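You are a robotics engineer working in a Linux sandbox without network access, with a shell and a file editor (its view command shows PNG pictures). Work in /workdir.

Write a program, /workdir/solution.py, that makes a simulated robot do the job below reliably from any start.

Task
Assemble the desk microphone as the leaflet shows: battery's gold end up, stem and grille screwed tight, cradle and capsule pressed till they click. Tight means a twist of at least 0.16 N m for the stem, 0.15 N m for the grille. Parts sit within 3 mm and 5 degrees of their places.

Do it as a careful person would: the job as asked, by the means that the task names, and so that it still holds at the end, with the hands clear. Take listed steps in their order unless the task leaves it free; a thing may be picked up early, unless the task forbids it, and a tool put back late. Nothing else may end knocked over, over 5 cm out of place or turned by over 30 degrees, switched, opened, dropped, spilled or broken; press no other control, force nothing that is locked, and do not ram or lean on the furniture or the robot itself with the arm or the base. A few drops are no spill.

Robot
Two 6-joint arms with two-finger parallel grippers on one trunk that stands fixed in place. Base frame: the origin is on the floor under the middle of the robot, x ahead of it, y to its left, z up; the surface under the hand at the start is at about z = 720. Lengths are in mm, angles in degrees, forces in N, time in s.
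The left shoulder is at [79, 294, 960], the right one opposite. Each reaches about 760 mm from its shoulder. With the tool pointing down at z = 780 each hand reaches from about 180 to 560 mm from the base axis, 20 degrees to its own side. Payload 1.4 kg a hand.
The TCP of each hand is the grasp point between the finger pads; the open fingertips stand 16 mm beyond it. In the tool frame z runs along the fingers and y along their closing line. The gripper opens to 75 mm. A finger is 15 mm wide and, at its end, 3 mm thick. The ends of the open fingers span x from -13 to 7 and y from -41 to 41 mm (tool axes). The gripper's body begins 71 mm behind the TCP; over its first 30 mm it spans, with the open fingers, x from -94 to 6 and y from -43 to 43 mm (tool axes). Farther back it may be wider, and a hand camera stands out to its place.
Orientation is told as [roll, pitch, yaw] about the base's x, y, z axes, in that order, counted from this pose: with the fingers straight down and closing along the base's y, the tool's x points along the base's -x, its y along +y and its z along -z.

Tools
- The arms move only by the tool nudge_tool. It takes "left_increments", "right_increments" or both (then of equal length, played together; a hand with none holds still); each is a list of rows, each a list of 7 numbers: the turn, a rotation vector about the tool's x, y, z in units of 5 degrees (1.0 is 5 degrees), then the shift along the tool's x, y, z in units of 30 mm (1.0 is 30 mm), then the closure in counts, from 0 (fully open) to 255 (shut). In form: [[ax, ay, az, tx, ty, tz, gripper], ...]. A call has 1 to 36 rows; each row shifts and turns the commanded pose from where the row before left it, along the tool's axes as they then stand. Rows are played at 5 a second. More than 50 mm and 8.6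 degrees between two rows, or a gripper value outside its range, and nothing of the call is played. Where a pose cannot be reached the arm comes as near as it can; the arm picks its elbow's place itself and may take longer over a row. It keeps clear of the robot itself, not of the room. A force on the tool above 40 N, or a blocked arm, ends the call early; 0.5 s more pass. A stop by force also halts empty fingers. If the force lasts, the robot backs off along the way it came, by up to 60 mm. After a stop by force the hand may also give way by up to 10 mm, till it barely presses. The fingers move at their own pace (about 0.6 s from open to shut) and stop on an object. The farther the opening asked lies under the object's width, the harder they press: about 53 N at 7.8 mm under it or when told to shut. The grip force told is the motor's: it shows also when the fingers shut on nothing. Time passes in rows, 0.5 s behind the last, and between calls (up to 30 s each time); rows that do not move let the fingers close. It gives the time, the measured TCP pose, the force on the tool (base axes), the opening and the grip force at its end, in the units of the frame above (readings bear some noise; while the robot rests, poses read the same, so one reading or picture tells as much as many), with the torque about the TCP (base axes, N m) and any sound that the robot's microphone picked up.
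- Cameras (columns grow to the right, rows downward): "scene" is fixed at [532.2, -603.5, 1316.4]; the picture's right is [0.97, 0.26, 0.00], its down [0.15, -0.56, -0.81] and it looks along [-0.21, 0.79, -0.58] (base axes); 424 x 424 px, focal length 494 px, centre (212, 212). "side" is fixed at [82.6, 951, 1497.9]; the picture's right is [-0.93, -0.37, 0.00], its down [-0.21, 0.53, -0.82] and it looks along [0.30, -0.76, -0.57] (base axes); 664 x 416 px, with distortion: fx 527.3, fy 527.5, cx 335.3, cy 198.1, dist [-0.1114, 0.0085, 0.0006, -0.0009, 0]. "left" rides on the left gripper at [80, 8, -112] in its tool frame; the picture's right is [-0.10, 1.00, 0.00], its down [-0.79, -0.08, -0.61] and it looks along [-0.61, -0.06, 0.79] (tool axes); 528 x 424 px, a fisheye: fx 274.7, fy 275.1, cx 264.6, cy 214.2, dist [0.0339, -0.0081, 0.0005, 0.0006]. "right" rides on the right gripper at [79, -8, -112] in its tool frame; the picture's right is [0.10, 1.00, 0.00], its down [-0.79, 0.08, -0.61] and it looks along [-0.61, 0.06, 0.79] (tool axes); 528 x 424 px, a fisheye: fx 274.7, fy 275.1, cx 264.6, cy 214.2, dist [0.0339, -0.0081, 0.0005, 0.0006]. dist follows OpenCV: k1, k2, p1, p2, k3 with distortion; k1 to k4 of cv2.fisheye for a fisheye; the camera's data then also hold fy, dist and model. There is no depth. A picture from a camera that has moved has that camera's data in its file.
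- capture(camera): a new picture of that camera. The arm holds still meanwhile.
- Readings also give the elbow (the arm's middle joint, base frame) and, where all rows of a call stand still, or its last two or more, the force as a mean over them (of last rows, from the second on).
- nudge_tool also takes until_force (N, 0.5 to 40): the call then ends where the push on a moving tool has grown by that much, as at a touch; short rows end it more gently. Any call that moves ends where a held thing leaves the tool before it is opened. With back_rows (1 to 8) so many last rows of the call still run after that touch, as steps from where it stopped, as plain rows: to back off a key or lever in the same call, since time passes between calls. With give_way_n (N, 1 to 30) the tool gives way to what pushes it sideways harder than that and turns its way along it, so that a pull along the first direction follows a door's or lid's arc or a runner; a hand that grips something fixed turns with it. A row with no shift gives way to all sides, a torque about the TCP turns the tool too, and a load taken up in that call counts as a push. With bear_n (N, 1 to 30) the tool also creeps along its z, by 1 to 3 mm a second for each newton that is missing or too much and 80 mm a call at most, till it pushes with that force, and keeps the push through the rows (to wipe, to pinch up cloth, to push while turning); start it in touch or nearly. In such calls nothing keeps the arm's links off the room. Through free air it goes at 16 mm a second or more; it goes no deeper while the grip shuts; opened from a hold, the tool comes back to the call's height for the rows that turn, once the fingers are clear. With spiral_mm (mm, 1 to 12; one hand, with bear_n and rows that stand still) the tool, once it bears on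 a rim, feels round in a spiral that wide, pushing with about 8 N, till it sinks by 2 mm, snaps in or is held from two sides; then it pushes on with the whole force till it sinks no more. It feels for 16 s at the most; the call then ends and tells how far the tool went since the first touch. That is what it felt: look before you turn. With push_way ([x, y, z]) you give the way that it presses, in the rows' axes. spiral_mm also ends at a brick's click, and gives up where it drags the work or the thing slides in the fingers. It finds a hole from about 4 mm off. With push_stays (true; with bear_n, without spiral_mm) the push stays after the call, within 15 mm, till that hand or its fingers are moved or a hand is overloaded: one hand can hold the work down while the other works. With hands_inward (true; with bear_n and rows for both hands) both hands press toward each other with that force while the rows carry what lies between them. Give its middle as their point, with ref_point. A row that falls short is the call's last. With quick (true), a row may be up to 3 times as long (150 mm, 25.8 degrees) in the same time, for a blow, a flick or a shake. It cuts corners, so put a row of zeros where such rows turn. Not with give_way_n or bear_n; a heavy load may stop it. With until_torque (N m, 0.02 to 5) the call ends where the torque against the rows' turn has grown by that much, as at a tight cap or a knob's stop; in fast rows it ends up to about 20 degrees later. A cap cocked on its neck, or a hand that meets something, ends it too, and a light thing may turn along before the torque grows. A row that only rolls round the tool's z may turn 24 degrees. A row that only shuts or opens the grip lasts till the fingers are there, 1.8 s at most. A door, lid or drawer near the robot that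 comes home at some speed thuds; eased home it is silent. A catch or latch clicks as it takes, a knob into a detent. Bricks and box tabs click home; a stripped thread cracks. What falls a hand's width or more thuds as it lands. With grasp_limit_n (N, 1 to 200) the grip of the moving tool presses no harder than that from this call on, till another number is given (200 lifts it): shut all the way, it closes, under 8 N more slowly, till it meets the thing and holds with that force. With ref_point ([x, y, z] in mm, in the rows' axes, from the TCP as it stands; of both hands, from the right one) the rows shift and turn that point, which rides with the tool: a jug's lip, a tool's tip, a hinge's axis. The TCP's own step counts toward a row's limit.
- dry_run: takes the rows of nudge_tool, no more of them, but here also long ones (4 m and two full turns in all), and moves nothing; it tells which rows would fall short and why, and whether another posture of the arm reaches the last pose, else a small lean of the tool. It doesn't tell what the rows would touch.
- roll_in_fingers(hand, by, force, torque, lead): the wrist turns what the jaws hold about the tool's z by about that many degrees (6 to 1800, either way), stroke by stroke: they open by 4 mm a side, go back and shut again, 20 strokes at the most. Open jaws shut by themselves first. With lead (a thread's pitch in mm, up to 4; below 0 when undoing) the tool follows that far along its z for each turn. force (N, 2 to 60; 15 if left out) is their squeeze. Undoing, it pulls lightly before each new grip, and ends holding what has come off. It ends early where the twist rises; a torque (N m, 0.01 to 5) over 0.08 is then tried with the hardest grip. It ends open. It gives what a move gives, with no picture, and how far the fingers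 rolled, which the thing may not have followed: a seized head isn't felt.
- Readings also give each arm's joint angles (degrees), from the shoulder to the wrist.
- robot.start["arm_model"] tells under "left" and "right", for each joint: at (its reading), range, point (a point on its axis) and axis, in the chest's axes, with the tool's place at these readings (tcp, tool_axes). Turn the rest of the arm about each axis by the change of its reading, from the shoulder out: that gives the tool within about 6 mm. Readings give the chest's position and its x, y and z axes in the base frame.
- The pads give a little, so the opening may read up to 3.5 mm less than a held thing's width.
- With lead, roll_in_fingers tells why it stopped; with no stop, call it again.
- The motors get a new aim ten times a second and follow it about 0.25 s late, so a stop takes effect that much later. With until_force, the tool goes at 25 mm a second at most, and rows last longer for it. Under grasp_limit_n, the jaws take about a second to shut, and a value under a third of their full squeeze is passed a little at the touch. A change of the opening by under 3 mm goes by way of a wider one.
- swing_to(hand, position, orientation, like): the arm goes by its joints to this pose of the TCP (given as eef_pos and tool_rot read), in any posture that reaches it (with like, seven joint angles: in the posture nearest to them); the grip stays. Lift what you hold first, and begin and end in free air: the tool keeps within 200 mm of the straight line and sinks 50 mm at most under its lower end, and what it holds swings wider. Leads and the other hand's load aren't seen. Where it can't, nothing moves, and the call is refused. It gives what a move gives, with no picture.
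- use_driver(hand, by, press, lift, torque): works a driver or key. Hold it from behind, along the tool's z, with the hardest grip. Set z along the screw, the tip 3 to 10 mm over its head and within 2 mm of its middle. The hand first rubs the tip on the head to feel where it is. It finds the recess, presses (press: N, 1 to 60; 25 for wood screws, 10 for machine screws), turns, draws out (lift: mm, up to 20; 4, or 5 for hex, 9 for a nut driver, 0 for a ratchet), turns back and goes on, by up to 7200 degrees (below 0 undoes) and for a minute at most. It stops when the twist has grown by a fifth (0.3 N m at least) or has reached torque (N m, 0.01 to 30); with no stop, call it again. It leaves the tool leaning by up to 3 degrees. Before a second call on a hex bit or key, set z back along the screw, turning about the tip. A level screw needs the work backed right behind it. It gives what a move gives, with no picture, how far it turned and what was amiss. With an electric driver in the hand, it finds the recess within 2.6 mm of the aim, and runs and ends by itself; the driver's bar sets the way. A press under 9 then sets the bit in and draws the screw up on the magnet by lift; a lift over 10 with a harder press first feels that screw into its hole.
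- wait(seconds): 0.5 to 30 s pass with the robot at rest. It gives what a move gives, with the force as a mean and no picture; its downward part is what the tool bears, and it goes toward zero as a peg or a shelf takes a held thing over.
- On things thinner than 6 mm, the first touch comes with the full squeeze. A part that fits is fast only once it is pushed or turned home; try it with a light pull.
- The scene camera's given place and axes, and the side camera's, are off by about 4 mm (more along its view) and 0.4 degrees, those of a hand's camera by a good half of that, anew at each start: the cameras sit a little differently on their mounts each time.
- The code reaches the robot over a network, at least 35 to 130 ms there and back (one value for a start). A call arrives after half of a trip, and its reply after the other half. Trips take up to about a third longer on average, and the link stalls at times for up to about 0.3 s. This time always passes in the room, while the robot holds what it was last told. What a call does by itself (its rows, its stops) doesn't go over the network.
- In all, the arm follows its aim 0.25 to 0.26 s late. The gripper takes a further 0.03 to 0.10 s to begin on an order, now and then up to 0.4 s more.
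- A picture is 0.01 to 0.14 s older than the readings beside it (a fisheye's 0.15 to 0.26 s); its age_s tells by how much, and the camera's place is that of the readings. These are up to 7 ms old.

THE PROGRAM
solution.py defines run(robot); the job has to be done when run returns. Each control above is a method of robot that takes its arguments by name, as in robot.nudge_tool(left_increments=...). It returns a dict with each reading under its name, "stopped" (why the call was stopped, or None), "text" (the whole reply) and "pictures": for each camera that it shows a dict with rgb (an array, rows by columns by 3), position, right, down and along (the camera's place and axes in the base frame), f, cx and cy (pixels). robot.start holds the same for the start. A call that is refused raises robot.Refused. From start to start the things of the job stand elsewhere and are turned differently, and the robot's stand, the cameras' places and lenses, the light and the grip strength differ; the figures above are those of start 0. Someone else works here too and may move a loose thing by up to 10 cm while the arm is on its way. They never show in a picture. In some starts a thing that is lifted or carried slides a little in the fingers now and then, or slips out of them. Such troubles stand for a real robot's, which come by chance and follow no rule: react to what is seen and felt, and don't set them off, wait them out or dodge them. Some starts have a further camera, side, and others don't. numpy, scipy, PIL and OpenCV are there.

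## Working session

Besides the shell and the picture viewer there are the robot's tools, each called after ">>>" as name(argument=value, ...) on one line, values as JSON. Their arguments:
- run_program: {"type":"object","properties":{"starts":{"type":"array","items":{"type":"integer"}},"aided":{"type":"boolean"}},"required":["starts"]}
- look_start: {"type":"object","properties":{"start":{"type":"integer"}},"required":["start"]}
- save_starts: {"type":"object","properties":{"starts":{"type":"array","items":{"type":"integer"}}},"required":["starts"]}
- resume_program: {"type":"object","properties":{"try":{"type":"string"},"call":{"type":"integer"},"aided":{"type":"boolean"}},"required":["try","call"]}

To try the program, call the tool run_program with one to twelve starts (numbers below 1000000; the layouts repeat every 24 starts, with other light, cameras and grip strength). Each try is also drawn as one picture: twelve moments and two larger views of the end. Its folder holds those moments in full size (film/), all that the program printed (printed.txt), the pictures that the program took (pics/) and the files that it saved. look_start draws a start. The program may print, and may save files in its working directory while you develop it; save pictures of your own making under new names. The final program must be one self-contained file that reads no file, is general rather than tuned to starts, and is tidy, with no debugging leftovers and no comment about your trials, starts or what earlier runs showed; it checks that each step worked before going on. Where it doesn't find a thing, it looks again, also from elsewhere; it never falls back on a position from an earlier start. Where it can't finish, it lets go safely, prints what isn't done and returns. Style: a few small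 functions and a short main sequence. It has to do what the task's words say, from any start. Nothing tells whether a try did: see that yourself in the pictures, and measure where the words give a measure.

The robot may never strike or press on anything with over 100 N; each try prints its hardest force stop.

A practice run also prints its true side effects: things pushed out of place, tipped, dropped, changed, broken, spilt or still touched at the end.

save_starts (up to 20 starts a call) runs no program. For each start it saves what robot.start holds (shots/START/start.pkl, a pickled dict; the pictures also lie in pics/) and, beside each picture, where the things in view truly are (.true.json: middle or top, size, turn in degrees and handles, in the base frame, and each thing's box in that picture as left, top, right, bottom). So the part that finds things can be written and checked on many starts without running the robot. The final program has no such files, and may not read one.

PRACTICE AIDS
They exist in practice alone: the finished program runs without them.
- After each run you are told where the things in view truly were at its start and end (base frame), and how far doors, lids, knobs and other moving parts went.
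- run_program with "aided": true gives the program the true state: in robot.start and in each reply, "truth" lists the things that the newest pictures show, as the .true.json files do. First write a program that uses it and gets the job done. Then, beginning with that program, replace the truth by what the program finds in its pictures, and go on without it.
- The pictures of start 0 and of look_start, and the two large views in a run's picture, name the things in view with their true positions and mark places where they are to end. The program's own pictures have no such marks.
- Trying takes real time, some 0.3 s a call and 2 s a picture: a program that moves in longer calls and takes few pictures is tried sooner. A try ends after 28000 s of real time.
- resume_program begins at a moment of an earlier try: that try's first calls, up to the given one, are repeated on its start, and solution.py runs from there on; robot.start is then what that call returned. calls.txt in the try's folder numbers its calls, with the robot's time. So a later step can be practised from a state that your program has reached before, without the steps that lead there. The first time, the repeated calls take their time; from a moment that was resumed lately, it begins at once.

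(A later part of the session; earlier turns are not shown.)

```bash
cd /workdir; cat src/a_geom.py src/c_arm.py
```

```text
"""Assembles the desk microphone with two light arms and their hand cameras.

Lengths are in mm, angles in degrees, poses are 4x4 matrices in the base frame.
The arms' readings are some degrees off, so every picture is matched against edge models of the
parts, and a Kalman filter estimates the parts' poses and each arm's errors together.
"""
import functools
import itertools
from collections import namedtuple

import cv2
import numpy as np
from scipy.ndimage import distance_transform_edt
from scipy.spatial import ConvexHull
from scipy.spatial.distance import cdist
from scipy.spatial.transform import Rotation

TABLE_Z = 720.0
X, Y, Z = np.eye(3)
RANDOM = np.random.default_rng(0)


class Trouble(Exception):
    """A step did not work."""


# ---------------------------------------------------------------------------------- poses

def frame(shift=(0, 0, 0), turn=(0, 0, 0)):
    """Pose(s) from shift(s) and rotation vector(s)."""
    shift, turn = np.broadcast_arrays(np.asarray(shift, float), np.asarray(turn, float))
    pose = np.zeros(shift.shape[:-1] + (4, 4))
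    rotation = Rotation.from_rotvec(np.radians(turn).reshape(-1, 3))
    pose[..., :3, :3] = rotation.as_matrix().reshape(shift.shape + (3,))
    pose[..., :3, 3], pose[..., 3, 3] = shift, 1
    return pose


def spin(axis, angle):
    return frame(turn=np.multiply.outer(angle, axis))


def turn_of(pose):
    return Rotation.from_matrix(pose[..., :3, :3]).as_rotvec(degrees=True)


def carry(pose, points):
    """Points (n, 3) given in the frame of pose(s), in the frame that those are given in."""
    return points @ np.swapaxes(pose[..., :3, :3], -1, -2) + pose[..., None, :3, 3]


def inv(pose):
    return np.linalg.inv(pose)


def norm(vectors):
    return np.linalg.norm(vectors, axis=-1)


def adjoint(pose):
    """Maps a small shift and turn along a pose's own axes to the same about the base's origin."""
    axes = pose[:3, :3]
    lever = np.radians(np.cross(pose[:3, 3], axes.T).T)
    return np.block([[axes, lever], [np.zeros((3, 3)), axes]])


def apart(one, other):
    """The distance and the angle between two poses."""
    way = inv(one) @ other
    return np.array([norm(way[..., :3, 3]).max(), norm(turn_of(way)).max()])


def straight(start, end, shift, turn):
    """Poses on the straight way from start to end, at most such a shift and turn apart."""
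    shares = np.linspace(0, 1, int(max(apart(start, end) / (shift, turn))) + 2)[1:, None]
    poses = start @ frame(turn=shares * turn_of(inv(start) @ end))
    poses[:, :3, 3] += shares * (end[:3, 3] - start[:3, 3])
    return poses


def raised(pose, height):
    return frame(np.multiply.outer(height, Z)) @ pose


# --------------------------------------------------------------------------------- shapes

def ring(radius, z, centre=(0, 0), count=32):
    angles = np.linspace(0, 2 * np.pi, count, endpoint=False)
    return np.c_[radius * np.cos(angles) + centre[0], radius * np.sin(angles) + centre[1],
                 np.full(count, z)]


def lathe(*profile, centre=(0, 0)):
    return np.vstack([ring(radius, z, centre) for radius, z in profile])


def oblong(x0, x1, y0, y1, z, corner=0.0):
    """A level rectangle with rounded corners."""
    arc = ring(corner, z, count=16) if corner else np.tile([0.0, 0, z], (16, 1))
    centres = [(x1 - corner, y1 - corner), (x0 + corner, y1 - corner),
               (x0 + corner, y0 + corner), (x1 - corner, y0 + corner)]
    return np.array([arc[(4 * k + j) % 16] + [*centres[k], 0] for k in range(4) for j in range(5)])


def box(x0, x1, y0, y1, z0, z1):
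    return np.array(list(itertools.product((x0, x1), (y0, y1), (z0, z1))), float)


def along(start, end, spacing):
    """Rows of (point, direction) along a line."""
    length, count = norm(end - start), max(1, round(norm((end - start) / spacing)))
    return [[*(start + (end - start) * (k + 0.5) / count), *((end - start) / length)]
            for k in range(count) if length > 0.1]


class Shape:
    """Convex solids, and closed lines on them that show as edges."""

    def __init__(self, solids, lines=(), sunk=(), spacing=3.0, outlined=True):
        self.solids = [np.array(solid, float) for solid in solids]
        self.planes, edges = [], []
        for solid in self.solids:
            hull = ConvexHull(solid)
            self.planes.append(np.unique(hull.equations.round(3), axis=0))
            for face, k in itertools.product(range(len(hull.simplices) * outlined), range(3)):
                other = hull.neighbors[face, k]
                sides = hull.equations[[face, other], :3]
                if other > face and sides[0] @ sides[1] < 0.9999:
                    ends = solid[np.delete(hull.simplices[face], k)]
                    edges += [[*row, *sides.ravel(), 1.5] for row in along(*ends, spacing)]
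        for depth, group in ((1.5, lines), (10, sunk)):
            for line in map(np.array, group):
                for ends in zip(line, np.roll(line, -1, axis=0)[:len(line) - (len(line) == 2)]):
                    edges += [[*row, *Z, *-Z, depth] for row in along(*ends, spacing)]
        self.edges = np.array(edges).reshape(-1, 13)
        self.height = max(solid[:, 2].max() for solid in self.solids)

    def edges_from(self, eye):
        """Points, directions and depths below the surface of the lines and the outline."""
        view = eye - self.edges[:, :3]
        one, other = ((view * self.edges[:, k:k + 3]).sum(1) for k in (6, 9))
        edges = self.edges[one * other < 0]
        return edges[:, :3], edges[:, 3:6], edges[:, 12]

    def hides(self, points, eye, depths, grown):
        """Whether the solids, grown by so much, stand between the eye and the points."""
        view = eye - points
        starts = points + view * (depths / norm(view))[:, None]
        hidden = np.zeros(len(points), bool)
        for planes in self.planes:
            rate = view @ planes[:, :3].T + 1e-9
            crossing = (grown - planes[:, 3] - starts @ planes[:, :3].T) / rate
            enter = np.where(rate < 0, crossing, 0).max(1).clip(0)
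            hidden |= enter < np.where(rate > 0, crossing, 1).min(1).clip(None, 1)
        return hidden

    def distance(self, points):
        """A lower bound on the points' distance from the solids."""
        result = np.full(points.shape[:-1], np.inf)
        for solid, planes in zip(self.solids, self.planes):
            gap = norm(np.maximum(0, np.maximum(solid.min(0) - points, points - solid.max(0))))
            near = gap < 75
            faces = (points[near] @ planes[:, :3].T + planes[:, 3]).max(-1)
            gap[near] = np.where(faces > 0, np.maximum(faces, gap[near]), faces)
            result = np.minimum(result, gap)
        return result


def finger(side):
    """A finger in the tool's frame, with its pad in the plane y = 0."""
    tip = [(-8, 0, 15.4), (5.3, 0, 15.4), (5.4, 2.1, 15.4), (-8, 2.1, 15.4)]
    waist = [(-29, 0, -16.7), (7.6, 0, -16.7), (7.6, 6.1, -16.7), (-29, 6.1, -16.7)]
    root = [(-52, 0, -50), (7.9, 0, -50), (7.9, 19.8, -50), (-52, 19.8, -50)]
    lines = [[(-7.7, 0, 13.9), (-39.4, 0, -32)], [(5.44, 2.2, 14.24), (7.61, 6.12, -16.7)],
             [(7.61, 6.12, -16.7), (7.88, 19.79, -49.9)], [(-5.9, 0.23, 15), (-0.9, 0.35, 15.36)]]
    solids = [tip + waist, waist + root, box(-94, 11, 0, 23, -72, -50)]
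    return Shape([np.array(solid) * (1, side, 1) for solid in solids],
                 [np.array(line) * (1, side, 1) for line in lines], outlined=False)


STUD, SOCKET, PLATE = 11.5, -46.5, 17.5       # on the foot: two places along its y, and its top
SHEET = np.array([(-210.4, -60.3, 4.7), (210.4, -60.3, 4.7), (210.4, 17.2, 295), (-210.4, 17.2, 295)])
DISC = [carry(frame((0, 0, 146), (90, 0, 0)), ring(30, z)) for z in (-3.8, 3.8)]
SHAPES = {
    "foot": Shape([np.vstack([oblong(-w, w, -w - 11.6, w + 11.6, z, 12)
                              for w, z in ((51, 0), (52, 1.5), (52, 15.8), (50.5, PLATE))]),
                   lathe((4.8, PLATE), (4.8, 29), (4, 30), centre=(0, STUD))],
                  [oblong(-6.6, 6.6, SOCKET - 4.6, SOCKET + 4.6, PLATE)], spacing=5),
    "stem": Shape([lathe((13, 0), (13, 35.3), (12.4, 36)), lathe((5.9, 36), (5.9, 46.8), (4.8, 48))],
                  [ring(12.5, 36), ring(4.8, 48, count=12)]),
    "cradle": Shape([lathe((12, 0), (12, 12)), lathe((26.7, 12), (26.7, 40.7))], [ring(22.1, 41), ring(26.7, 40.7)]),
    "body": Shape([lathe((20, 0), (20.9, 1.3), (20.9, 59), (19.5, 61)), lathe((18.5, 61), (18.5, 70.9))],
                  [ring(13.65, 70.8), ring(18.4, 70.9)], sunk=[ring(7.5, 64, count=16)]),
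    "battery": Shape([lathe((6.9, 0.4), (6.9, 48.7))], [ring(6.75, 48.7, count=16), ring(6.95, 33.6, count=16)]),
    "capsule": Shape([lathe((12.9, 0), (12.9, 30), (11, 32))], [ring(10.5, 32.1)]),
    "sleeve": Shape([lathe((17.4, 0), (17.4, 29.2), (15, 32))], [ring(17.4, 29.2)]),
    "grille": Shape([lathe((22, 0), (22, 43.4), (19, 47))], [ring(19, 47), ring(21.9, 43.4)]),
    "shield": Shape([box(-6, 6, -4, 4, 1.3, 14), box(-7, 7, -5, 5, 14, 29.5), lathe((3.5, 29.5), (3.5, 117)),
                     np.vstack(DISC)], [oblong(-7, 7, -5, 5, 29.5)], spacing=(3, 3, 2)),
    "holder": Shape([np.vstack([oblong(-86, 38, -18, 18, z, 4) for z in (0, 16.2)])],
                    [oblong(-86, 38, -18, 18, 16.2, 4), ring(7.5, 16.2, (-66, 0), 16)], spacing=6),
    "leaflet": Shape([np.vstack([SHEET, oblong(-210, 210, -60, 60, 0)])], [SHEET], spacing=12,
                     outlined=False),
}
FINGERS = {side: finger(side) for side in (-1, 1)}
PALM = Shape([box(-94, 8, -45, 45, -101, -58)], outlined=False)


# ----------------------------------------------------------------------------------- arms

DOWN = spin(Y, 180)                           # the tool pointing down, closing along y
AXES = np.array([Z, Y, Y, Y, X, Z])
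LINKS = np.array([(0, 0, 0), (20, 0, 0), (0, 0, 264), (245, 0, 60), (0, 0, -74), (0, 0, 0)], float)
STIFFNESS = np.radians([75, 75, 75, 13, 9, 8]) * 1000  # N mm for each degree that a joint gives way
STRAIGHT = -76.2                              # the elbow's angle with the arm stretched out
FLANGE = frame((-44, 0, -166.3)) @ DOWN
LIMITS = np.array([(-140, 140), (-88, 118), (-88, 85), (-178, -2), (-88, 88), (-118, 118)], float)


def joint_frames(joints):
    """The frames of the six joints and the tool, from the arm's mount."""
    frames, pose = [], np.eye(4)
    for link, axis, angle in zip(LINKS, AXES, np.moveaxis(joints, -1, 0)):
        pose = pose @ frame(link, np.multiply.outer(angle, axis))
        frames.append(pose)
    return np.stack(frames + [pose @ FLANGE], axis=-3)


def joints_for(tool):
    """Joint angles for tool pose(s) given from the arm's mount; out of reach, the elbow's is -90."""
    wrist = tool @ inv(FLANGE)
    x, y, z = np.moveaxis(wrist[..., :3, 3], -1, 0)
    swivel = np.degrees(np.arctan2(y, x))
    m = spin(Z, -swivel) @ wrist
    pitch = np.arctan2(m[..., 0, 2], m[..., 2, 2])
    out = np.hypot(x, y) - LINKS[1, 0] - LINKS[4, 2] * np.sin(pitch)
    up = z - LINKS[4, 2] * np.cos(pitch)
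    upper, fore = norm(LINKS[2:4])
    cosine = (out ** 2 + up ** 2 - upper ** 2 - fore ** 2) / (2 * upper * fore)
    bend = np.arccos(cosine.clip(-1, 1))
    shoulder = np.arctan2(out, up) - np.arctan2(fore * np.sin(bend), upper + fore * np.cos(bend))
    elbow = np.where(cosine < 1, bend - np.arctan2(LINKS[3, 0], LINKS[3, 2]), -np.pi / 2)
    angles = [shoulder, elbow, pitch - shoulder - elbow, np.arcsin(-m[..., 1, 2].clip(-1, 1)),
              np.arctan2(m[..., 1, 0], m[..., 1, 1])]
    return np.stack([swivel, *map(np.degrees, angles)], axis=-1)


def sags(joints):
    """How far the hand's weight bends each joint and takes up its backlash."""
    frames = joint_frames(joints)
    hand = carry(frames[..., 6, :, :], np.array([(-44.0, 0, -125)]))
    axes = (frames[..., :6, :3, :3] @ AXES[..., None])[..., 0]
    levers = (np.cross(hand - frames[..., :6, :3, 3], -Z) * axes).sum(-1)
    return levers * (0, 1.2, 0.25, 2.5, 0, 0) / 1000 + np.tanh(levers / 15) * (0, 0.12, 0, 0.1, 0.3, 0)


class Kinematics:
    """An arm's estimated errors: its joints' offsets and play, and its mount's shift and turn."""

    OFFSETS, PLAY, SHIFT, TURN = slice(0, 6), slice(6, 12), slice(12, 15), slice(15, 18)
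    PLAY_SPREAD = np.array([0.17, 0.09, 0.12, 0.25, 0.3, 0.25])

    def __init__(self, side, estimate, start):
        self.side, self.estimate = side, estimate
        swivel, shoulder = np.array(start["arm_model"][side]["point"][:2]) + start["chest position"]
        self.mount, self.joints = np.array([*swivel[:2], shoulder[2]]), np.zeros(6)
        self.errors = np.r_[np.zeros(12), 0, 0, -2.3, 0, -0.9, 0]
        self.index = estimate.add(self, np.r_[0.3, 0.3, 0.45, 3.3, 1.7, 3.5, self.PLAY_SPREAD, 15, 5, 3, 0.2, 0.35, 0.3])
        self.take(start)
        rows = (adjoint(inv(self.pose)) @ self.motion())[:3] / 4      # a hanging tool's place reads well
        estimate.covariance -= estimate.gain(rows) @ rows @ estimate.covariance

    def take(self, reading):
        axes = Rotation.from_euler("xyz", reading[f"{self.side}_tool_rot"], degrees=True)
        self.read = frame(reading[f"{self.side}_eef_pos"], axes.as_rotvec(degrees=True)) @ DOWN
        joints = joints_for(frame(-self.mount) @ self.read)
        kept = 1 / (1 + abs(joints - self.joints) / 4)
        self.joints, self.sags = joints, sags(joints + self.errors[self.OFFSETS])
        self.errors[self.PLAY] *= kept
        self.estimate.loosen(self.index[self.PLAY], self.PLAY_SPREAD * np.sqrt(1 - kept ** 2), kept)
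        self.nudge(0)

    def doubt(self, times):
        self.estimate.loosen(self.index[self.PLAY], times * self.PLAY_SPREAD, 1)

    def nudge(self, step):
        self.errors += step
        self.base = frame(self.mount + self.errors[self.SHIFT], self.errors[self.TURN])
        self.offsets = self.errors[self.OFFSETS] + self.errors[self.PLAY]
        self.frames = self.base @ joint_frames(self.joints + self.offsets + self.sags)
        self.pose = self.frames[6]

    def motion(self):
        turns = np.array([adjoint(pose)[:, 3:] @ axis for pose, axis in zip(self.frames, AXES)]).T
        motion = np.zeros((6, len(self.estimate.covariance)))
        motion[:, self.index] = np.hstack([turns, turns, adjoint(self.base)])
        return motion

    def bend(self, point, force):
        """The change of the motors' aim that makes the arm exert just this force at a point."""
        axes = (self.frames[:6, :3, :3] @ AXES[..., None])[..., 0]
        torques = (np.cross(point - self.frames[:6, :3, 3], force) * axes).sum(1)
        return frame(self.mount) @ joint_frames(self.joints + torques / STIFFNESS)[6] @ inv(self.read)

    def solve(self, poses):
        """The true joint angles that put the tool at these poses."""
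        return joints_for(inv(self.base) @ poses)

    def joints_read(self, poses):
        joints = self.solve(poses)
        return joints - self.offsets - sags(joints)

    def readings_at(self, poses):
        """What the tool's pose reads at these true poses."""
        return frame(self.mount) @ joint_frames(self.joints_read(poses))[..., 6, :, :]

    def slack(self, poses):
        """How far the joints are from their limits at these poses; a stretched elbow counts as near one."""
        joints = self.joints_read(poses)
        stretch = np.interp(joints[..., 2], (-90, -66, -48, 85), (-12, 0, 4, 70))
        return np.minimum(np.minimum(joints - LIMITS[:, 0], LIMITS[:, 1] - joints).min(-1), stretch)


def camera_pose(data):
    axes = Rotation.from_matrix(np.array([data["right"], data["down"], data["along"]]).T)
    return frame(data["position"], axes.as_rotvec(degrees=True))
```

```bash
cd /workdir; cat src/b_vision.py; cat tools/build.sh tools/final.py tools/dev_solution.py
```

```text
# ------------------------------------------------------------------------------- pictures

MATERIALS = {                                 # logs of brightness, redness and blueness; their spreads
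    "table": (-0.15, -0.01, 0, 0.5, 0.035, 0.03), "mirror": (-0.5, -0.02, 0, 0.35, 0.04, 0.03),
    "steel": (-0.1, 0.13, 0.075, 0.45, 0.03, 0.035), "white": (0.25, 0.13, 0.06, 0.25, 0.04, 0.04),
    "dark": (-1.3, 0.14, 0.11, 0.7, 0.04, 0.04), "black": (-2.3, 0.13, 0.1, 0.4, 0.1, 0.07),
    "cord": (-1.7, 0.4, 0.02, 0.4, 0.2, 0.05), "blue": (-1.4, -0.27, 0.62, 0.45, 0.14, 0.2),
    "green": (-0.9, -0.45, -0.38, 0.4, 0.18, 0.15), "gold": (-0.5, 0.22, -0.62, 0.5, 0.08, 0.22),
    "orange": (-0.6, 0.72, -0.72, 0.7, 0.17, 0.22),
}


class Picture:
    """A hand camera's fisheye picture, prepared for finding edges."""

    def __init__(self, data):
        self.data = data
        self.rgb = cv2.GaussianBlur(data["rgb"].astype(np.float32) / 255, (0, 0), 0.6)
        self.size = np.array(self.rgb.shape[1::-1])
        self.slopes = [cv2.Sobel(self.rgb, cv2.CV_32F, *order, ksize=1) / 2 for order in ((1, 0), (0, 1))]
        gain = 1 / (0.25 + cv2.blur(self.rgb.max(2), (9, 9)))
        ways = ring(1, 0, count=16)[:8, :2].astype(np.float32)
        across = [norm(self.slopes[0] * x + self.slopes[1] * y) * gain for x, y in ways]
        self.bands, self.crests = np.zeros((2, 8, *gain.shape), np.float32)
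        for k, way in enumerate(ways):
            clear = np.maximum(across[k] - across[k - 4], 0)
            flanks = [cv2.warpAffine(across[k], np.c_[np.eye(2), step * way], self.size) for step in (-1.5, 1.5)]
            self.bands[k] = cv2.GaussianBlur(clear / (clear + 0.03), (0, 0), 0.7)
            self.crests[k] = cv2.GaussianBlur(clear / (clear + 0.04) * (across[k] >= np.maximum(*flanks)), (0, 0), 0.7)

    def materials(self):
        """How well each pixel's colour, beside the green table's, fits each material (0 to 1)."""
        red, green, blue = np.moveaxis(np.log(self.rgb + 0.04), -1, 0)
        colours = np.dstack([green, red - green, blue - green])
        plain = colours[(green > -1.7) & (abs(colours[..., 1:]) < 0.35).all(-1)]
        greenness = -plain[:, 1:].mean(1)
        colours -= np.median(plain[greenness > np.percentile(greenness, 95) - 0.04], axis=0)
        return {name: 1 / (1 + (norm((colours - row[:3]) / row[3:]) / 2.5) ** 4) for name, row in MATERIALS.items()}

    def project(self, points):
        """Pixels of points in the camera's frame."""
        data = self.data
        radius = norm(points[..., :2]) + 1e-9
        angle = np.arctan2(radius, points[..., 2])
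        scale = angle * np.polyval([*data["dist"][::-1], 1], np.minimum(angle, 1.4) ** 2) / radius
        return points[..., :2] * scale[..., None] * (data["f"], data["fy"]) + (data["cx"] - 0.5, data["cy"] - 0.5)

    def shows(self, pixels):
        offset = np.abs(pixels - self.size / 2)
        return (offset < self.size / 2 - 4).all(-1) & (norm(offset) < 0.55 * self.size[0])

    def index(self, pixels):
        return tuple(np.moveaxis(np.rint(pixels).clip(0, self.size - 1).astype(int), -1, 0)[::-1])

    def edge_score(self, pixels, normals, sharp):
        """How clearly the picture has an edge across each normal (0 to 1), near the pixel or right on it."""
        bins = np.rint(np.arctan2(normals[..., 1], normals[..., 0]) * 8 / np.pi).astype(int) % 8
        return (self.crests if sharp else self.bands)[(bins, *self.index(pixels))]

    def nearest_edges(self, pixels, normals, reach):
        """How far along each normal the best edge lies, and how much to trust it."""
        steps = np.arange(-reach - 1, reach + 1.1, 0.5)
        probes = (pixels[:, None] + steps[:, None] * normals[:, None]).astype(np.float32)
        dx, dy = (cv2.remap(slope, probes, None, cv2.INTER_LINEAR) for slope in self.slopes)
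        nx, ny = normals.T[..., None, None]
        across, lengthwise = norm(dx * nx + dy * ny), norm(dy * nx - dx * ny)
        mid = across[:, 2:-2]
        peak = (mid >= across[:, 1:-3]) & (mid > across[:, 3:-1]) & (mid > 1.5 * lengthwise[:, 2:-2])
        best = (peak * np.sqrt(mid) * np.exp(-0.5 * (steps[2:-2] / reach) ** 2)).argmax(1) + 2
        before, top, after = (across[np.arange(len(best)), best + k] for k in (-2, 0, 2))
        offsets = steps[best] + (0.5 * (before - after) / (before - 2 * top + after - 1e-9)).clip(-0.5, 0.5)
        return offsets, peak.any(1) * ((top - 0.008) / 0.04).clip(0, 1)


# --------------------------------------------------------------------------------- filter

class Filter:
    """The joint covariance of all that is estimated."""

    def __init__(self):
        self.covariance, self.members = np.zeros((0, 0)), []

    def add(self, member, spread):
        count = len(self.covariance)
        self.covariance = np.pad(self.covariance, (0, len(spread)))
        self.members.append(member)
        index = np.arange(count, count + len(spread))
        self.loosen(index, spread)
        return index

    def loosen(self, index, spread, kept=0.0):
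        """Keeps a share of these values' errors, and adds new ones."""
        self.covariance[:, index] *= kept
        self.covariance.T[:, index] *= kept
        self.covariance[index, index] += np.square(spread)

    def nudge(self, step):
        for member in self.members:
            member.nudge(step[member.index])

    def gain(self, rows):
        spread = self.covariance @ rows.T
        return np.linalg.solve(rows @ spread + np.eye(len(rows)), spread.T).T


class Body:
    """Something rigid whose pose is estimated, on its parent (None: the room)."""

    def __init__(self, name, shape, estimate):
        self.name, self.shape, self.estimate = name, shape, estimate
        self.parent, self.local, self.known, self.seen, self.rated, self.tries = None, np.eye(4), False, False, 0, 0
        self.index = estimate.add(self, np.zeros(6))
        self.freedom = np.array([1, 1, 0, 0, 0, name in ("foot", "holder", "leaflet")])

    @property
    def pose(self):
        return self.parent.pose @ self.local if self.parent else self.local

    @property
    def root(self):
        """The body that it rides on in the end, or itself."""
        return self.parent.root if isinstance(self.parent, Body) else self

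    def put(self, parent, local, spread):
        self.parent, self.local, self.known, self.seen = parent, local, True, False
        self.estimate.loosen(self.index, spread)

    def lose(self):
        """Takes the body to be somewhere on the table, most likely under where it was."""
        self.put(None, frame((*self.pose[:2, 3], TABLE_Z)), np.zeros(6))
        self.known = False

    def slacken(self, spread):
        """Lets the body have shifted and turned by so much in its parent's frame."""
        root = adjoint(inv(self.local)) * spread
        self.estimate.covariance[np.ix_(self.index, self.index)] += root @ root.T

    def slacken_own(self, spread):
        """Lets the body have shifted and turned by so much along its own axes."""
        self.estimate.loosen(self.index, spread, 1)

    def nudge(self, step):
        self.local = self.local @ frame(step[:3], step[3:])

    def motion(self):
        """How the body moves with each estimated value."""
        motion = self.parent.motion() if self.parent else np.zeros((6, len(self.estimate.covariance)))
        motion[:, self.index] += adjoint(self.pose)
        return motion


def hidden(points, eye, bodies, depths=1.5):
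    """Which points, each allowed to lie so deep under a surface, these bodies hide from an eye's pose."""
    result, depths = np.zeros(len(points), bool), np.broadcast_to(depths, len(points))
    for body in bodies:
        there, left = inv(body.pose), ~result
        result[left] = body.shape.hides(carry(there, points[left]), (there @ eye)[:3, 3], depths[left],
                                        2.0 if body.name == "hand" else -0.6)
    return result


class Sighting:
    """A body's visible edges in one picture."""

    def __init__(self, body, camera, picture, others):
        self.body, self.camera, self.picture = body, camera, picture
        view = inv(camera.pose) @ body.pose
        points, directions, depths = body.shape.edges_from(inv(view)[:3, 3])
        keep = picture.shows(picture.project(carry(view, points)))
        keep[keep] = ~hidden(carry(body.pose, points[keep]), camera.pose, others, depths[keep])
        self.points, self.directions = points[keep], directions[keep]
        self.share, self.score, self.seen = keep.sum() / max(len(keep), 1), 0.0, False

    def linearise(self):
        """Pixels, edge normals, the pixels' change with the body's pose, and that pose's change
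        with each estimated value."""
        view, project = inv(self.camera.pose) @ self.body.pose, self.picture.project
        pixels = project(carry(view, self.points))
        ahead = project(carry(view, self.points + 0.1 * self.directions)) - pixels
        normals = ahead[:, ::-1] * (1, -1) / (norm(ahead)[:, None] + 1e-12)
        steps = 0.01 * np.eye(6)
        change = (project(carry(view @ frame(steps[:, :3], steps[:, 3:]), self.points)) - pixels) / 0.01
        motion = adjoint(inv(self.body.pose)) @ (self.body.motion() - self.camera.motion())
        return pixels, normals, change, motion

    def search(self, spread=None):
        """Finds the step to the best fitting pose, within a spread or what the estimate allows."""
        if spread is None:
            motion = self.linearise()[3]
            values, vectors = np.linalg.eigh(motion @ self.body.estimate.covariance @ motion.T)
            spread = vectors * np.sqrt(values.clip(0))
        self.step, self.score, self.blur = best_step([self], spread)

    def equations(self, reach, step=np.zeros(6)):
        """Six weighted equations on the estimated values, from the edges near the body's."""
        pixels, normals, change, motion = self.linearise()
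        slopes = (change * normals).sum(-1).T
        offsets, trust = self.picture.nearest_edges(pixels + np.tensordot(step, change, 1), normals, reach)
        self.quality = np.mean(trust.clip(0, 0.3) / 0.3 * (abs(offsets) < 0.8))
        weights = trust / (1 + (3 * offsets / reach) ** 2) ** 2
        weights = np.sqrt(weights / (1 + weights.sum() / 30)) / 0.35
        basis, triangle = np.linalg.qr(slopes * weights[:, None])
        return triangle @ motion, basis.T @ (weights * (offsets + slopes @ step))

    def match(self, spread):
        """Searches for the body; the wider the search, the better it has to fit."""
        self.search(spread)
        rows, misses = self.equations(2, self.step)
        self.seen = self.score > np.interp(self.blur, (2, 8), (0.2, 0.45)) and self.quality > 0.3
        if self.seen and self.blur > 5 and self.body.name in PATCHES and self.body.parent is None:
            fit = self.body.pose @ frame(*np.split(self.step, 2))
            self.seen = likeness(PATCHES[self.body.name], fit, self.camera, self.picture) > 0.55
        return rows, misses


def best_step(sightings, spread, sharp=False):
    """The step of a body, within a spread, that fits its edges best in all these sightings; the sum
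    of their scores; and how many pixels wide the search was."""
    views, best, blur, effect = [], np.zeros((1, 6)), 0, np.zeros((6, 6))
    for sighting in sightings:
        pixels, normals, change, _ = sighting.linearise()
        change = np.tensordot(spread.T, change, 1)
        views.append((sighting.picture, pixels, normals, change))
        blur = max(blur, np.sqrt((change ** 2).sum((0, 2)).mean()))
        effect += np.inner(*[(change * normals).sum(-1)] * 2) / len(pixels)
    for shift, count in ((1e3, int(np.clip(40 * blur ** 2, 100, 3000))), (1.5, 300), (0.7, 200), (0.3, 100)):
        jumps = RANDOM.multivariate_normal(np.zeros(6), inv(effect / shift ** 2 + np.eye(6) / min(shift, 1.6) ** 2), count)
        tries = np.vstack([best, RANDOM.choice(best, count) + jumps])
        scores = np.zeros(len(tries))
        for picture, pixels, normals, change in views:
            scores += picture.edge_score(pixels + np.tensordot(tries, change, 1), normals, sharp).mean(1)
        order = np.argsort(0.003 * (tries ** 2).sum(1) - scores)
        best = tries[order[:count // 150 + 2]]
    return spread @ best[0], scores[order[0]], blur


def absorb(estimate, camera, picture, bodies, others, spread=None):
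    """Corrects the estimate by these bodies in a picture. Returns the sightings of those in view."""
    prior, moved, sightings = estimate.covariance.copy(), 0, {}
    for body in bodies * 2:
        if body in sightings and (sightings[body].seen or sightings[body].blur < 3):
            continue
        sighting = Sighting(body, camera, picture, [other for other in others if not other.name == body.name == "hand"])
        if len(sighting.points) < 14:
            continue
        sightings[body] = sighting
        rows, misses = sighting.match(spread)
        if sighting.seen:
            body.seen = sighting.quality
            gain = estimate.gain(rows)
            estimate.nudge(gain @ misses)
            estimate.covariance -= gain @ rows @ estimate.covariance
            moved = moved + gain @ misses
    seen = [sighting for sighting in sightings.values() if sighting.seen]
    if seen:
        estimate.covariance = prior
        for reach in (2.5, 2, 1.5, 1.5):
            rows, misses = map(np.concatenate, zip(*(sighting.equations(reach) for sighting in seen)))
            gain = estimate.gain(rows)
            step = gain @ (misses + rows @ moved) - moved
            estimate.nudge(step)
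            moved = moved + step
        posterior = prior - gain @ rows @ prior
        estimate.covariance = (posterior + posterior.T) / 2
    return sightings
cd /workdir; cat src/[a-z]_*.py > tools/mic.py
import re
s=open('/workdir/tools/mic.py').read()
s=s.replace('''    def log(self, *a):
        pass

    log_slide = log_views = log

''','')
s=re.sub(r'^ *(self|arm\.world)\.log(_slide|_views)?\(.*\n','',s,flags=re.M)
assert not re.search(r'\blog(_slide|_views)?\(',s.replace('np.log(',''))
open('/workdir/solution.py','w').write(s)
import sys; sys.path.insert(0,'/workdir/tools')
import dv
def run(robot): dv.whole(robot)
```

```bash
cd /workdir; cat runs/059_start116/printed.txt; ls runs/059_start116 runs/059_start116/film; ls runs/059_start116/pics | head -80; head -c 3000 runs/059_start116/calls.txt
```

```text
stem: it hasn't come tight on its seat
stem: it hasn't come tight on its seat
stem: it hasn't come tight on its seat
stem: it hasn't come tight on its seat
stem: it hasn't come tight on its seat
stem: it hasn't come tight on its seat
stem: it hasn't come tight on its seat
cradle: it has slid in the fingers
cradle: it has slid in the fingers
The microphone is assembled.
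runs/059_start116:
calls.txt
film
film.png
pics
printed.txt
solution.py

runs/059_start116/film:
00_0s.png
01_37s.png
02_95s.png
03_135s.png
04_220s.png
05_320s.png
06_490s.png
07_679s.png
08_849s.png
09_992s.png
10_1223s.png
11_1426s.png
000_left.json
000_left.png
000_right.json
000_right.png
000_scene.json
000_scene.png
000_side.json
000_side.png
008_right.json
008_right.png
016_left.json
016_left.png
024_right.json
024_right.png
029_right.json
029_right.png
038_left.json
038_left.png
044_left.json
044_left.png
056_left.json
056_left.png
061_left.json
061_left.png
067_left.json
067_left.png
069_right.json
069_right.png
076_left.json
076_left.png
078_right.json
078_right.png
084_left.json
084_left.png
086_right.json
086_right.png
098_left.json
098_left.png
1003_left.json
1003_left.png
100_right.json
100_right.png
1011_left.json
1011_left.png
1016_left.json
1016_left.png
1024_right.json
1024_right.png
1028_right.json
1028_right.png
1039_left.json
1039_left.png
1043_left.json
1043_left.png
1057_left.json
1057_left.png
1061_left.json
1061_left.png
1068_right.json
1068_right.png
1077_left.json
1077_left.png
1082_left.json
1082_left.png
1093_left.json
1093_left.png
1097_left.json
1097_left.png
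109_left.json
109_left.png
1102_left.json
1102_left.png
1104_right.json
1104_right.png
1112_left.json
1112_left.png
1114_right.json
1114_right.png
1121_left.json
1121_left.png
1 7.8 s dry_run
2 9.9 s nudge_tool
3 10.0 s dry_run
4 15.0 s nudge_tool
5 16.0 s wait
6 16.1 s capture
7 20.0 s dry_run
8 25.6 s nudge_tool
9 25.6 s dry_run
10 28.4 s nudge_tool
11 29.4 s wait
12 29.5 s capture
13 31.3 s dry_run
14 34.0 s nudge_tool
15 34.1 s dry_run
16 36.8 s nudge_tool
17 37.9 s wait
18 38.0 s capture
19 40.0 s dry_run
20 42.9 s nudge_tool
21 44.0 s wait
22 44.0 s capture
23 46.1 s dry_run
24 51.9 s nudge_tool
25 52.9 s nudge_tool
26 52.9 s dry_run
27 57.9 s nudge_tool
28 58.9 s wait
29 59.0 s capture
30 62.0 s nudge_tool
31 62.8 s nudge_tool
32 63.5 s nudge_tool
33 64.5 s wait
34 64.6 s capture
35 65.7 s nudge_tool
36 66.4 s nudge_tool
37 67.2 s nudge_tool
38 67.9 s nudge_tool
39 68.7 s nudge_tool
40 69.4 s nudge_tool
41 70.6 s nudge_tool
42 72.0 s nudge_tool
43 74.5 s wait
44 74.5 s capture
45 77.9 s dry_run
46 84.6 s nudge_tool
47 85.7 s wait
48 85.7 s capture
49 88.0 s nudge_tool
50 88.3 s dry_run
51 94.6 s nudge_tool
52 95.7 s wait
53 95.7 s capture
54 96.9 s wait
55 97.0 s capture
56 99.0 s nudge_tool
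57 99.8 s nudge_tool
58 100.5 s nudge_tool
59 101.3 s nudge_tool
60 102.3 s wait
61 102.4 s capture
62 103.6 s wait
63 103.6 s capture
64 105.7 s nudge_tool
65 106.4 s nudge_tool
66 107.2 s nudge_tool
67 108.2 s wait
68 108.3 s capture
69 109.5 s wait
70 109.5 s capture
71 111.2 s nudge_tool
72 112.0 s nudge_tool
73 112.8 s nudge_tool
74 113.5 s nudge_tool
75 114.3 s nudge_tool
76 115.0 s nudge_tool
77 116.0 s nudge_tool
78 117.9 s nudge_tool
79 119.0 s wait
80 119.0 s capture
81 120.2 s wait
82 120.2 s capture
83 121.5 s dry_run
84 128.0 s nudge_tool
85 128.8 s nudge_tool
86 128.9 s dry_run
87 133.8 s nudge_tool
88 134.9 s wait
89 134.9 s capture
90 137.3 s nudge_tool
91 138.1 s nudge_tool
92 138.8 s nudge_tool
93 139.9 s wait
94 139.9 s capture
95 140.9 s nudge_tool
96 141.7 s nudge_tool
97 142.4 s nudge_tool
98 143.2 s nudge_tool
99 144.5 s nudge_tool
100 145.5 s nudge_tool
101 151.2 s nudge_tool
102 152.0 s nudge_tool
103 152.9 s nudge_tool
104 157.9 s nudge_tool
105 158.9 s wait
106 159.0 s capture
107 160.7 s nudge_tool
108 161.8 s nudge_tool
109 167.6 s nudge_tool
110 168.4 s nudge_tool
111 169.3 s nudge_tool
112 174.3 s nudge_tool
113 175.3 s wait
114 175.4 s capture
115 177.0 s nudge_tool
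116 178.2 s nudge_tool
117 184.3 s nudge_tool
118 185.1 s nudge_tool
119 186.1 s nudge_tool
120 191.2 s nudge_tool
121 192.3 s wait
122 192.3 s capture
123 194.0 s nudge_tool
124 195.1 s nudge_tool
125 201.7 s nudge_tool
126 202.4 s nudge_tool
127 203.4 s nudge_tool
128 208.6 s nudge_tool
129 209.6 s wait
130 209.7 s capture
131 211.3 s nudge_tool
132 212.5 s nudge_tool
133 219.1 s nudge_tool
134 219.8 s nudge_tool
135 220.8 s nudge_tool
136 226.0 s nudge_tool
137 227.1 s wait
138 227.1 s capture
139 228.9 s nudge_tool
140 229.9 s nudge_tool
141 236.5 s nudge_tool
142 237.2 s nudge_tool
143 238.2 s nudge_tool
144 243.4 s nudge_tool
145 244.5 s wait
146 244.5 s capture
147 246.4 s nudge_tool
148 247.5 s nudge_tool
149 253.3 s nudge_
```

```bash
cd /workdir; cat tools/dv.py; cat tools/h.py; cat /tmp/t1.py; cat tools/st.sh tools/lg.sh
```

```text
# dev wrapper: logging and saved states round mic.run
from h import *
import traceback
VERB=int(os.environ.get('VERB',1))
def tr(w,n):
    t=w.robot.truth.get(NAMES[n])
    return None if t is None else np.array([*t['centre'][:2],t['foot_top_z'][0]-720,t['yaw'],t['tilt']])
def wrap(obj,name,before=None,after=None):
    f=getattr(obj,name)
    def g(*a,**k):
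        if before: before(*a,**k)
        r=f(*a,**k)
        if after: after(r,*a,**k)
        return r
    setattr(obj,name,g)
N=[0]
def P(w,*a): print('%3d'%w.robot.n,*a,flush=True)
def hd(p):
    return 'p%.0f h%.0f'%(np.degrees(np.arcsin(-p[2,0])),np.degrees(np.arctan2(-p[0,1],p[1,1])))
def rel(w,n):
    "true and estimated offset of a part from its axis on the foot, in base axes"
    f,t=tr(w,'foot'),tr(w,n)
    if f is None or t is None: return ''
    F=frame([f[0],f[1],720],[0,0,f[3]]);b=w.things[n];y=SOCKET if n=='shield' else STUD
    c=w.robot.truth[NAMES[n]]['centre']
    e=b.pose@frame([0,0,b.shape.height/2]);E=(e-w.things['foot'].pose@frame([0,y,0]))[:3,3]
    return 'true %s z%.0f tilt%.0f yaw%.0f | est %s z%.1f tilt%.0f'%(np.array(c[:2])-(F@frame([0,y,0]))[:2,3],t[2],t[4],t[3],E[:2],height_of(b),np.degrees(np.arccos(min(1,b.pose[2,2]))))
CUR=['stem'];PRE=[0,''];SL=['']
V=[None];CAP=[]
def looked(r,w,arm,*more,data=None):
    pic,S=r;N[0]+=1;show(pic,S).save('o%03d.jpg'%N[0],quality=88)
    n=CUR[0];b=w.things[n];s=S.get(b);side=''
    if more:
        S2=V[0][1][1];show(V[0][0][1][1],S2).save('o%03ds.jpg'%N[0],quality=88);s2=S2.get(b)
        side=' side %s%s'%('%.2f/%.2f%s'%(s2.score,s2.quality,'' if s2.seen else '!') if s2 else '-',''.join(' no-'+k.name[:4] for k,g in S2.items() if not g.seen and k.root.name=='foot' and k is not b))
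    t=tr(w,n);near=b.known and t is not None and norm((b.pose-w.things['foot'].pose)[:2,3])<60
    P(w,' look%d %s'%(N[0],arm.side[0])+PRE[1]+(SL[0] if arm.held else '')+side,'%s %.2f/%.2f%s'%(n[:4],s.score,s.quality,'' if s.seen else '!') if s else '-','miss:'+','.join(k.name[:4] for k,g in S.items() if not g.seen and k is not b),
      rel(w,n) if near else 'true %s est %s'%(t,b.pose[:3,3]-[0,0,720]) if b.known else '')
    K.append((N[0],arm.side,arm.kin.read,arm.pose,arm.camera.pose,arm.camera.local,arm.held and arm.held.name,w.robot.last.get('t'),{k:(b.pose,true_pose(w.robot.truth,k)) for k,b in w.things.items() if b.known and b.seen and b.parent is None and NAMES[k] in w.robot.truth}))
    pickle.dump((K,[a.kin.mount for a in w.arms]),open('K.pkl','wb'))
    # things that moved by themselves
    for k,b in w.things.items():
        t=tr(w,k)
        if t is not None and k!='holder':
            if k in OLD and b.root.parent is None and b.root is not w.things['foot'] or k=='foot' and k in OLD:
                if norm((t-OLD[k])[:2])>4 or abs(t[4]-OLD[k][4])>8: P(w,'MOVED',k,OLD[k],t)
            OLD[k]=t
K=[];OLD={}
def save(w,tag):
    r=w.robot;w.robot=None
    pickle.dump((w,r.n,r.truth,N[0]),open('state_%s.pkl'%tag,'wb'));w.robot=r
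def install():
    wrap(World,'look',after=looked)
    def cap0(w,a): PRE[0]=a.kin.read
    def cap1(r,w,a): m=inv(PRE[0])@a.kin.read;PRE[1]=' settle %.1f/%.1f'%(norm(m[:3,3]),norm(turn_of(m))) if norm(m[:3,3])>.4 else ''
    def cap2(r,w,a):
        cap1(r,w,a);second=CAP and CAP[0]==N[0];CAP[:]=[N[0]]
        snap('L%03d%s.pkl'%(N[0]+1,'s'*bool(second)),(w,a.side,r,w.robot.truth))
    World.log_views=lambda w,v,s:V.__setitem__(0,(v,s))
    wrap(World,'side_view',after=lambda r,w,a,p,l:P(w,'view',hd(r),'d%.0f'%norm((r@a.other.camera.local)[:3,3]-p),'REST'*(r is a.other.rest)))
    wrap(World,'capture',cap0,cap2)
    def log_slide(w,arm,present,best,local,taken):
        m=inv(arm.held.local);d=local@m;SL[0]=' slide %.2f/%.2f %s%s'%(present,best,np.r_[d[[0,2],3],turn_of(d)[1]].round(),' TAKEN'*bool(taken))
    World.log_slide=log_slide
    def log(w,body,present,best,pose,share):
        if body.name!='leaflet' and (body.known and share>.7 or best>NEEDED[body.name]) and (w.robot.n or body.known): P(w,'  search',body.name,'known' if body.known else '','present %.2f share %.2f best %.2f'%(present,share,best),pose[:2,3] if pose is not None else '',tr(w,body.name))
    World.log=log
    def fit0(w,b): CUR[0]=b.name;save(w,b.name);P(w,'=====',b.name,'t=%.0f'%w.robot.last.get('t',0),'foot',tr(w,'foot'))
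    wrap(mic,'fit',before=fit0)
    wrap(mic,'plan_grip',after=lambda r,w,b,*a:P(w,'plan %.2f'%r[0],r[1] and r[1].side,r[1] and hd(b.pose@r[2].local)+' z%.0f w%.0f'%(r[2].local[2,3],r[2].width)))
    wrap(mic,'reach',after=lambda r,a,b,g,*k:P(a.world,'reached',a.side[0],hd(a.pose),(inv(b.pose@g.local)@a.pose)[:3,3],turn_of(inv(b.pose@g.local)@a.pose),'push %.1f'%a.force[2]))
    def tk(r,a,b): P(a.world,'held w%.1f'%a.width)
    wrap(mic,'take_hold',after=tk)
    def scr(w,b,s,h,angle,beside=None): save(w,'screw_%s%d'%(b.name,beside is not None));P(w,'screw',s.arm and s.arm.side,'p%d %d..%d angle %.0f'%(s.pitch,s.first,s.last,angle))
    wrap(mic,'screw',before=scr)
    wrap(mic,'stroke',after=lambda r,a,b,s,h,slow,press:P(a.world,' stroke',slow*'slow','%.0f'%r[0],r[1]*'STOP',LAST[0],'foot',tr(a.world,'foot'),'body %s'%tr(a.world,'body')[3:] if b.name=='grille' else ''))
    def played(r,a,*steps,**k):
        l=a.world.robot.last
        if 'until_torque' in k: LAST[0]='T%s F%s'%(np.array(l[a.side+'_torque'])*100,np.array(l[a.side+'_force']))
        if LOW[0]: LOW.append('%.1f/%.0f'%(height_of(a.held) if a.held else a.pose[2,3]-720,a.force[2]))
    wrap(Arm,'play',after=played)
    def cr1(r,a,goal,way,pace=12,push=6,near=.8,done=None):
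        m=a.tip(goal)-a.tip(a.pose)
        if pace==4: P(a.world,'press',hd(a.pose),*LOW[1:],'off',m[:2],'lag',a.tip(a.aim)-a.tip(a.kin.read))
        elif m@way>near or near<1 and norm(m)>2.5: P(a.world,'creep short',m,'q',a.kin.joints,*LOW[1:],'F',a.force)
        LOW[:]=[0]
    def cr0(*a,**k): LOW[:]=[1]
    wrap(Arm,'creep',cr0,cr1)
LAST=[''];LOW=[0]
def final(w):
    w.robot.capture(camera='scene')
    for n in PARTS: print('END',n,rel(w,n))
    g,b,s,f=[tr(w,n) for n in('grille','body','stem','foot')]
    if all(x is not None for x in(g,b,s,f)): print('END grille-body %.0f stem-foot %.0f'%((g[3]-b[3])%360,(s[3]-f[3])%360))
def logged(f):
    def g(*a,**k):
        out=sys.stdout;sys.stdout=open('log.txt','w',buffering=1)
        try: f(*a,**k)
        except Exception: traceback.print_exc(file=sys.stdout)
        sys.stdout=out
    return g
@logged
def whole(robot):
    install();W=[];wrap(World,'__init__',after=lambda r,w,rb:W.append(w));t0=time.time()
    mic.run(Rec(robot))
    if W[0].robot.truth: final(W[0])
    print('calls',W[0].robot.n,'looks',N[0],'real %.0f cpu %.0f'%(time.time()-t0,time.process_time()))
def restore(robot,run,tag):
    import glob
    install();w,n,truth,N[0]=pickle.load(open(glob.glob('/workdir/runs/%s/state_%s.pkl'%(run,tag))[0],'rb'))
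    w.robot=Rec(robot);w.robot.n=n;w.robot.truth=truth
    for b in w.things.values(): b.shape=SHAPES[b.name]
    w.failures=w.lenience=0
    for a in w.arms: a.sag=getattr(a,'sag',np.eye(4))
    return w
@logged
def go_on(robot,run,tag,upto=None):
    w=restore(robot,run,tag);names=list(PARTS);first=tag.replace('screw_','').rstrip('01')
    try:
        for n in names[names.index(first):names.index(upto)+1 if upto else None]: mic.fit(w,w.things[n])
    except Trouble as e: print('Stopped',e)
    clear_hands(w);final(w)
# dev harness
import sys,os,pickle,time; sys.path.insert(0,'/workdir/tools')
from mic import *
import mic
from PIL import Image
np.set_printoptions(precision=1,suppress=True,linewidth=220)
NAMES={'foot':'cast foot','holder':'pop shield','sleeve':'foam sleeve','body':'microphone body','cradle':'shock cradle','grille':'grille','shield':'pop shield','stem':'stem','capsule':'capsule','battery':'battery','leaflet':'leaflet','next leaflet':'leaflet2'}
def true_pose(truth,n):
    t=truth[NAMES[n]];return frame([*t['centre'][:2],724 if n=='shield' else 720],[0,0,t['yaw']])
def note(T,things):
    for t in things:
        n=t['name']
        if n=='leaflet' and t['centre'][1]>330: n='leaflet2'
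        T[n]=t
    return T
def show(pic,S,s=2):
    im=cv2.resize(pic.data['rgb'],None,fx=s,fy=s,interpolation=cv2.INTER_CUBIC)
    for b,g in S.items():
        for u in g.linearise()[0]: cv2.circle(im,(int((u[0]+.5)*s*16-8),int((u[1]+.5)*s*16-8)),12,(255,0,255) if g.seen else (255,255,0),-1,cv2.LINE_AA,4)
    return Image.fromarray(im)
def extra(r):
    return [l for l in r['text'].split('\n') if not l.startswith(('stops so far','left_','right_','chest','left joints','right joints','truth','t:'))]
class Rec:
    def __init__(s,robot): s._r=robot; s.start=robot.start; s.Refused=robot.Refused; s.n=0; s.last=robot.start; s.truth=note({},robot.start.get('truth',[]))
    def __getattr__(s,k):
        if k.startswith('_'): raise AttributeError(k)
        def f(**a):
            r=getattr(s._r,k)(**a); s.n+=1; note(s.truth,r.get('truth',[]));s.last=r
            if k=='capture':
                if 'heard' in r['text']: print('  [%d] in capture'%s.n,r['text'][:200])
            elif extra(r) and 'every row is in reach' not in r['text']: print('  [%d]'%s.n,' / '.join(extra(r))[:200])
            return r
        return f
def init(w,T):
    for n,b in w.things.items():
        if not b.known and NAMES[n] in T: b.put(None,true_pose(T,n),[1,1,0,0,0,1*(b.name in('foot','holder','shield','leaflet'))])
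class Fake:
    def __init__(s,st): s.start=st; s.Refused=Exception
def raw(run,k):
    "the k-th look of a run"
    import glob
    fs=sorted([f for f in glob.glob('/workdir/runs/%s/pics/*.png'%run) if '/000_' not in f and ('left' in f or 'right' in f)],key=lambda f:int(os.path.basename(f).split('_')[0]))
    return fs[k-3]
def load_pic(f):
    import json
    d=json.load(open(f.replace('.png','.json')));d['rgb']=np.array(Image.open(f).convert('RGB'));return d
def fake_take(arm,data,local0,width=None):
    "sets the arm's reading from a picture's camera pose (local0: nominal camera mount)"
    p=camera_pose(data)@inv(local0);s=arm.side
    arm.take({s+'_eef_pos':p[:3,3],s+'_tool_rot':Rotation.from_matrix((p@inv(DOWN))[:3,:3]).as_euler('xyz',degrees=True),s+'_width':width or arm.width,s+'_force':(0,0,0),s+'_joint angles':None,'text':''})
def load_state(run,tag):
    w,n,truth,N=pickle.load(open('/workdir/runs/%s/state_%s.pkl'%(run,tag),'rb'))
    for b in w.things.values(): b.shape=SHAPES[b.name]
    w.failures=0;return w

class _P(pickle.Pickler):
    def persistent_id(s,o):
        if isinstance(o,Shape): return [k for k,v in ALLSH.items() if v is o][0]
        if isinstance(o,Rec): return 'robot'
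class _U(pickle.Unpickler):
    def persistent_load(s,k): return ALLSH.get(k)
ALLSH={**SHAPES,'f-':FINGERS[-1],'f+':FINGERS[1],'palm':PALM}
def snap(f,o):
    try: _P(open(f,'wb'),protocol=4).dump(o)
    except IndexError: pass
def unsnap(run,k,s=''):
    "world, arm, picture data, truth before look k"
    w,side,data,T=_U(open('/workdir/runs/%s/L%03d%s.pkl'%(run,k,s),'rb')).load();w.lenience=0;return w,w.arms[side=='right'],data,T
import sys; sys.path.insert(0,'/workdir/tools')
from h import *
w,arm,data,truth=unsnap(sys.argv[1],int(sys.argv[2]))
body,grille=w.things['body'],w.things['grille']
m,a,grip,strokes=plan_steadying(w,body,grille);print(m,a.side,strokes[2:],(body.pose@grip.local)[:3,3],a.kin.solve(body.pose@grip.local))
way=ways_out(a,body,(body.pose@grip.local)[None],grip.width)[1][0];goal=frame(HOVER*way)@body.pose@grip.local
print('way',way,'goal',goal[:3,3],goal[:3,2])
for x in w.arms: x.kin.pose=x.rest
a.width=grip.width+SPARE
def rep(p,tag):
    g=a.gaps(p[None],a.width)[0];c,r=a.balls(p[None],a.width);i=g.argmin()
    print(tag,'gap %.1f'%g[i],i,c[0,i],'platform %.1f'%(PLATFORM.distance(c[0])-10-r).min(),'slack %.1f'%a.kin.slack(p),a.kin.solve(p))
for h in (0,10,20,40,80,120,200): rep(raised(goal,h),'up %d'%h)
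for margin,detours in ((25,25),(18,60),(8,120),(8,120),(8,120)):
    t=time.time();print(margin,len(list(itertools.islice(a.ways_to(goal,margin,detours),4))),'%.1f'%(time.time()-t))
# usage: st.sh rundirs...   (troubles and end state)
cd /workdir; for r in "$@"; do echo "## $r"; grep -E '^(stem|cradle|body|battery|capsule|sleeve|grille|shield):|^Stopped|^Not done|^The |^calls|Error|  File|heard: [^s]|END grille-' runs/$r/log.txt | sed 's/; the commanded pose is now the measured one//' | cut -c1-200 | uniq -c | sed 's/^ *1 //; s/  */ /g'; grep '^END' runs/$r/log.txt | grep true | sed 's/END \(...\)[a-z]* true/\1/; s/ yaw.*//; s/  */ /g; s/\[ /[/; s/ \]/]/; s/tilt/t/' | tr '\n' ';'; echo; done
# usage: lg.sh rundir [from-part [to-part]]   (short log: no stroke looks)
cd /workdir; awk -v a="$2" -v b="$3" '/=====/{ if (a!="" && $0 ~ a) on=1; if (b!="" && $0 ~ b) on=0 } (a==""||on){print}' runs/$1/log.txt | sed 's/ miss: / /; s/  */ /g; s/\[ /[/g; s/ \]/]/g; s/\.\([] ]\)/\1/g; s/; the commanded pose is now the measured one//' | cut -c1-${W:-190}
```

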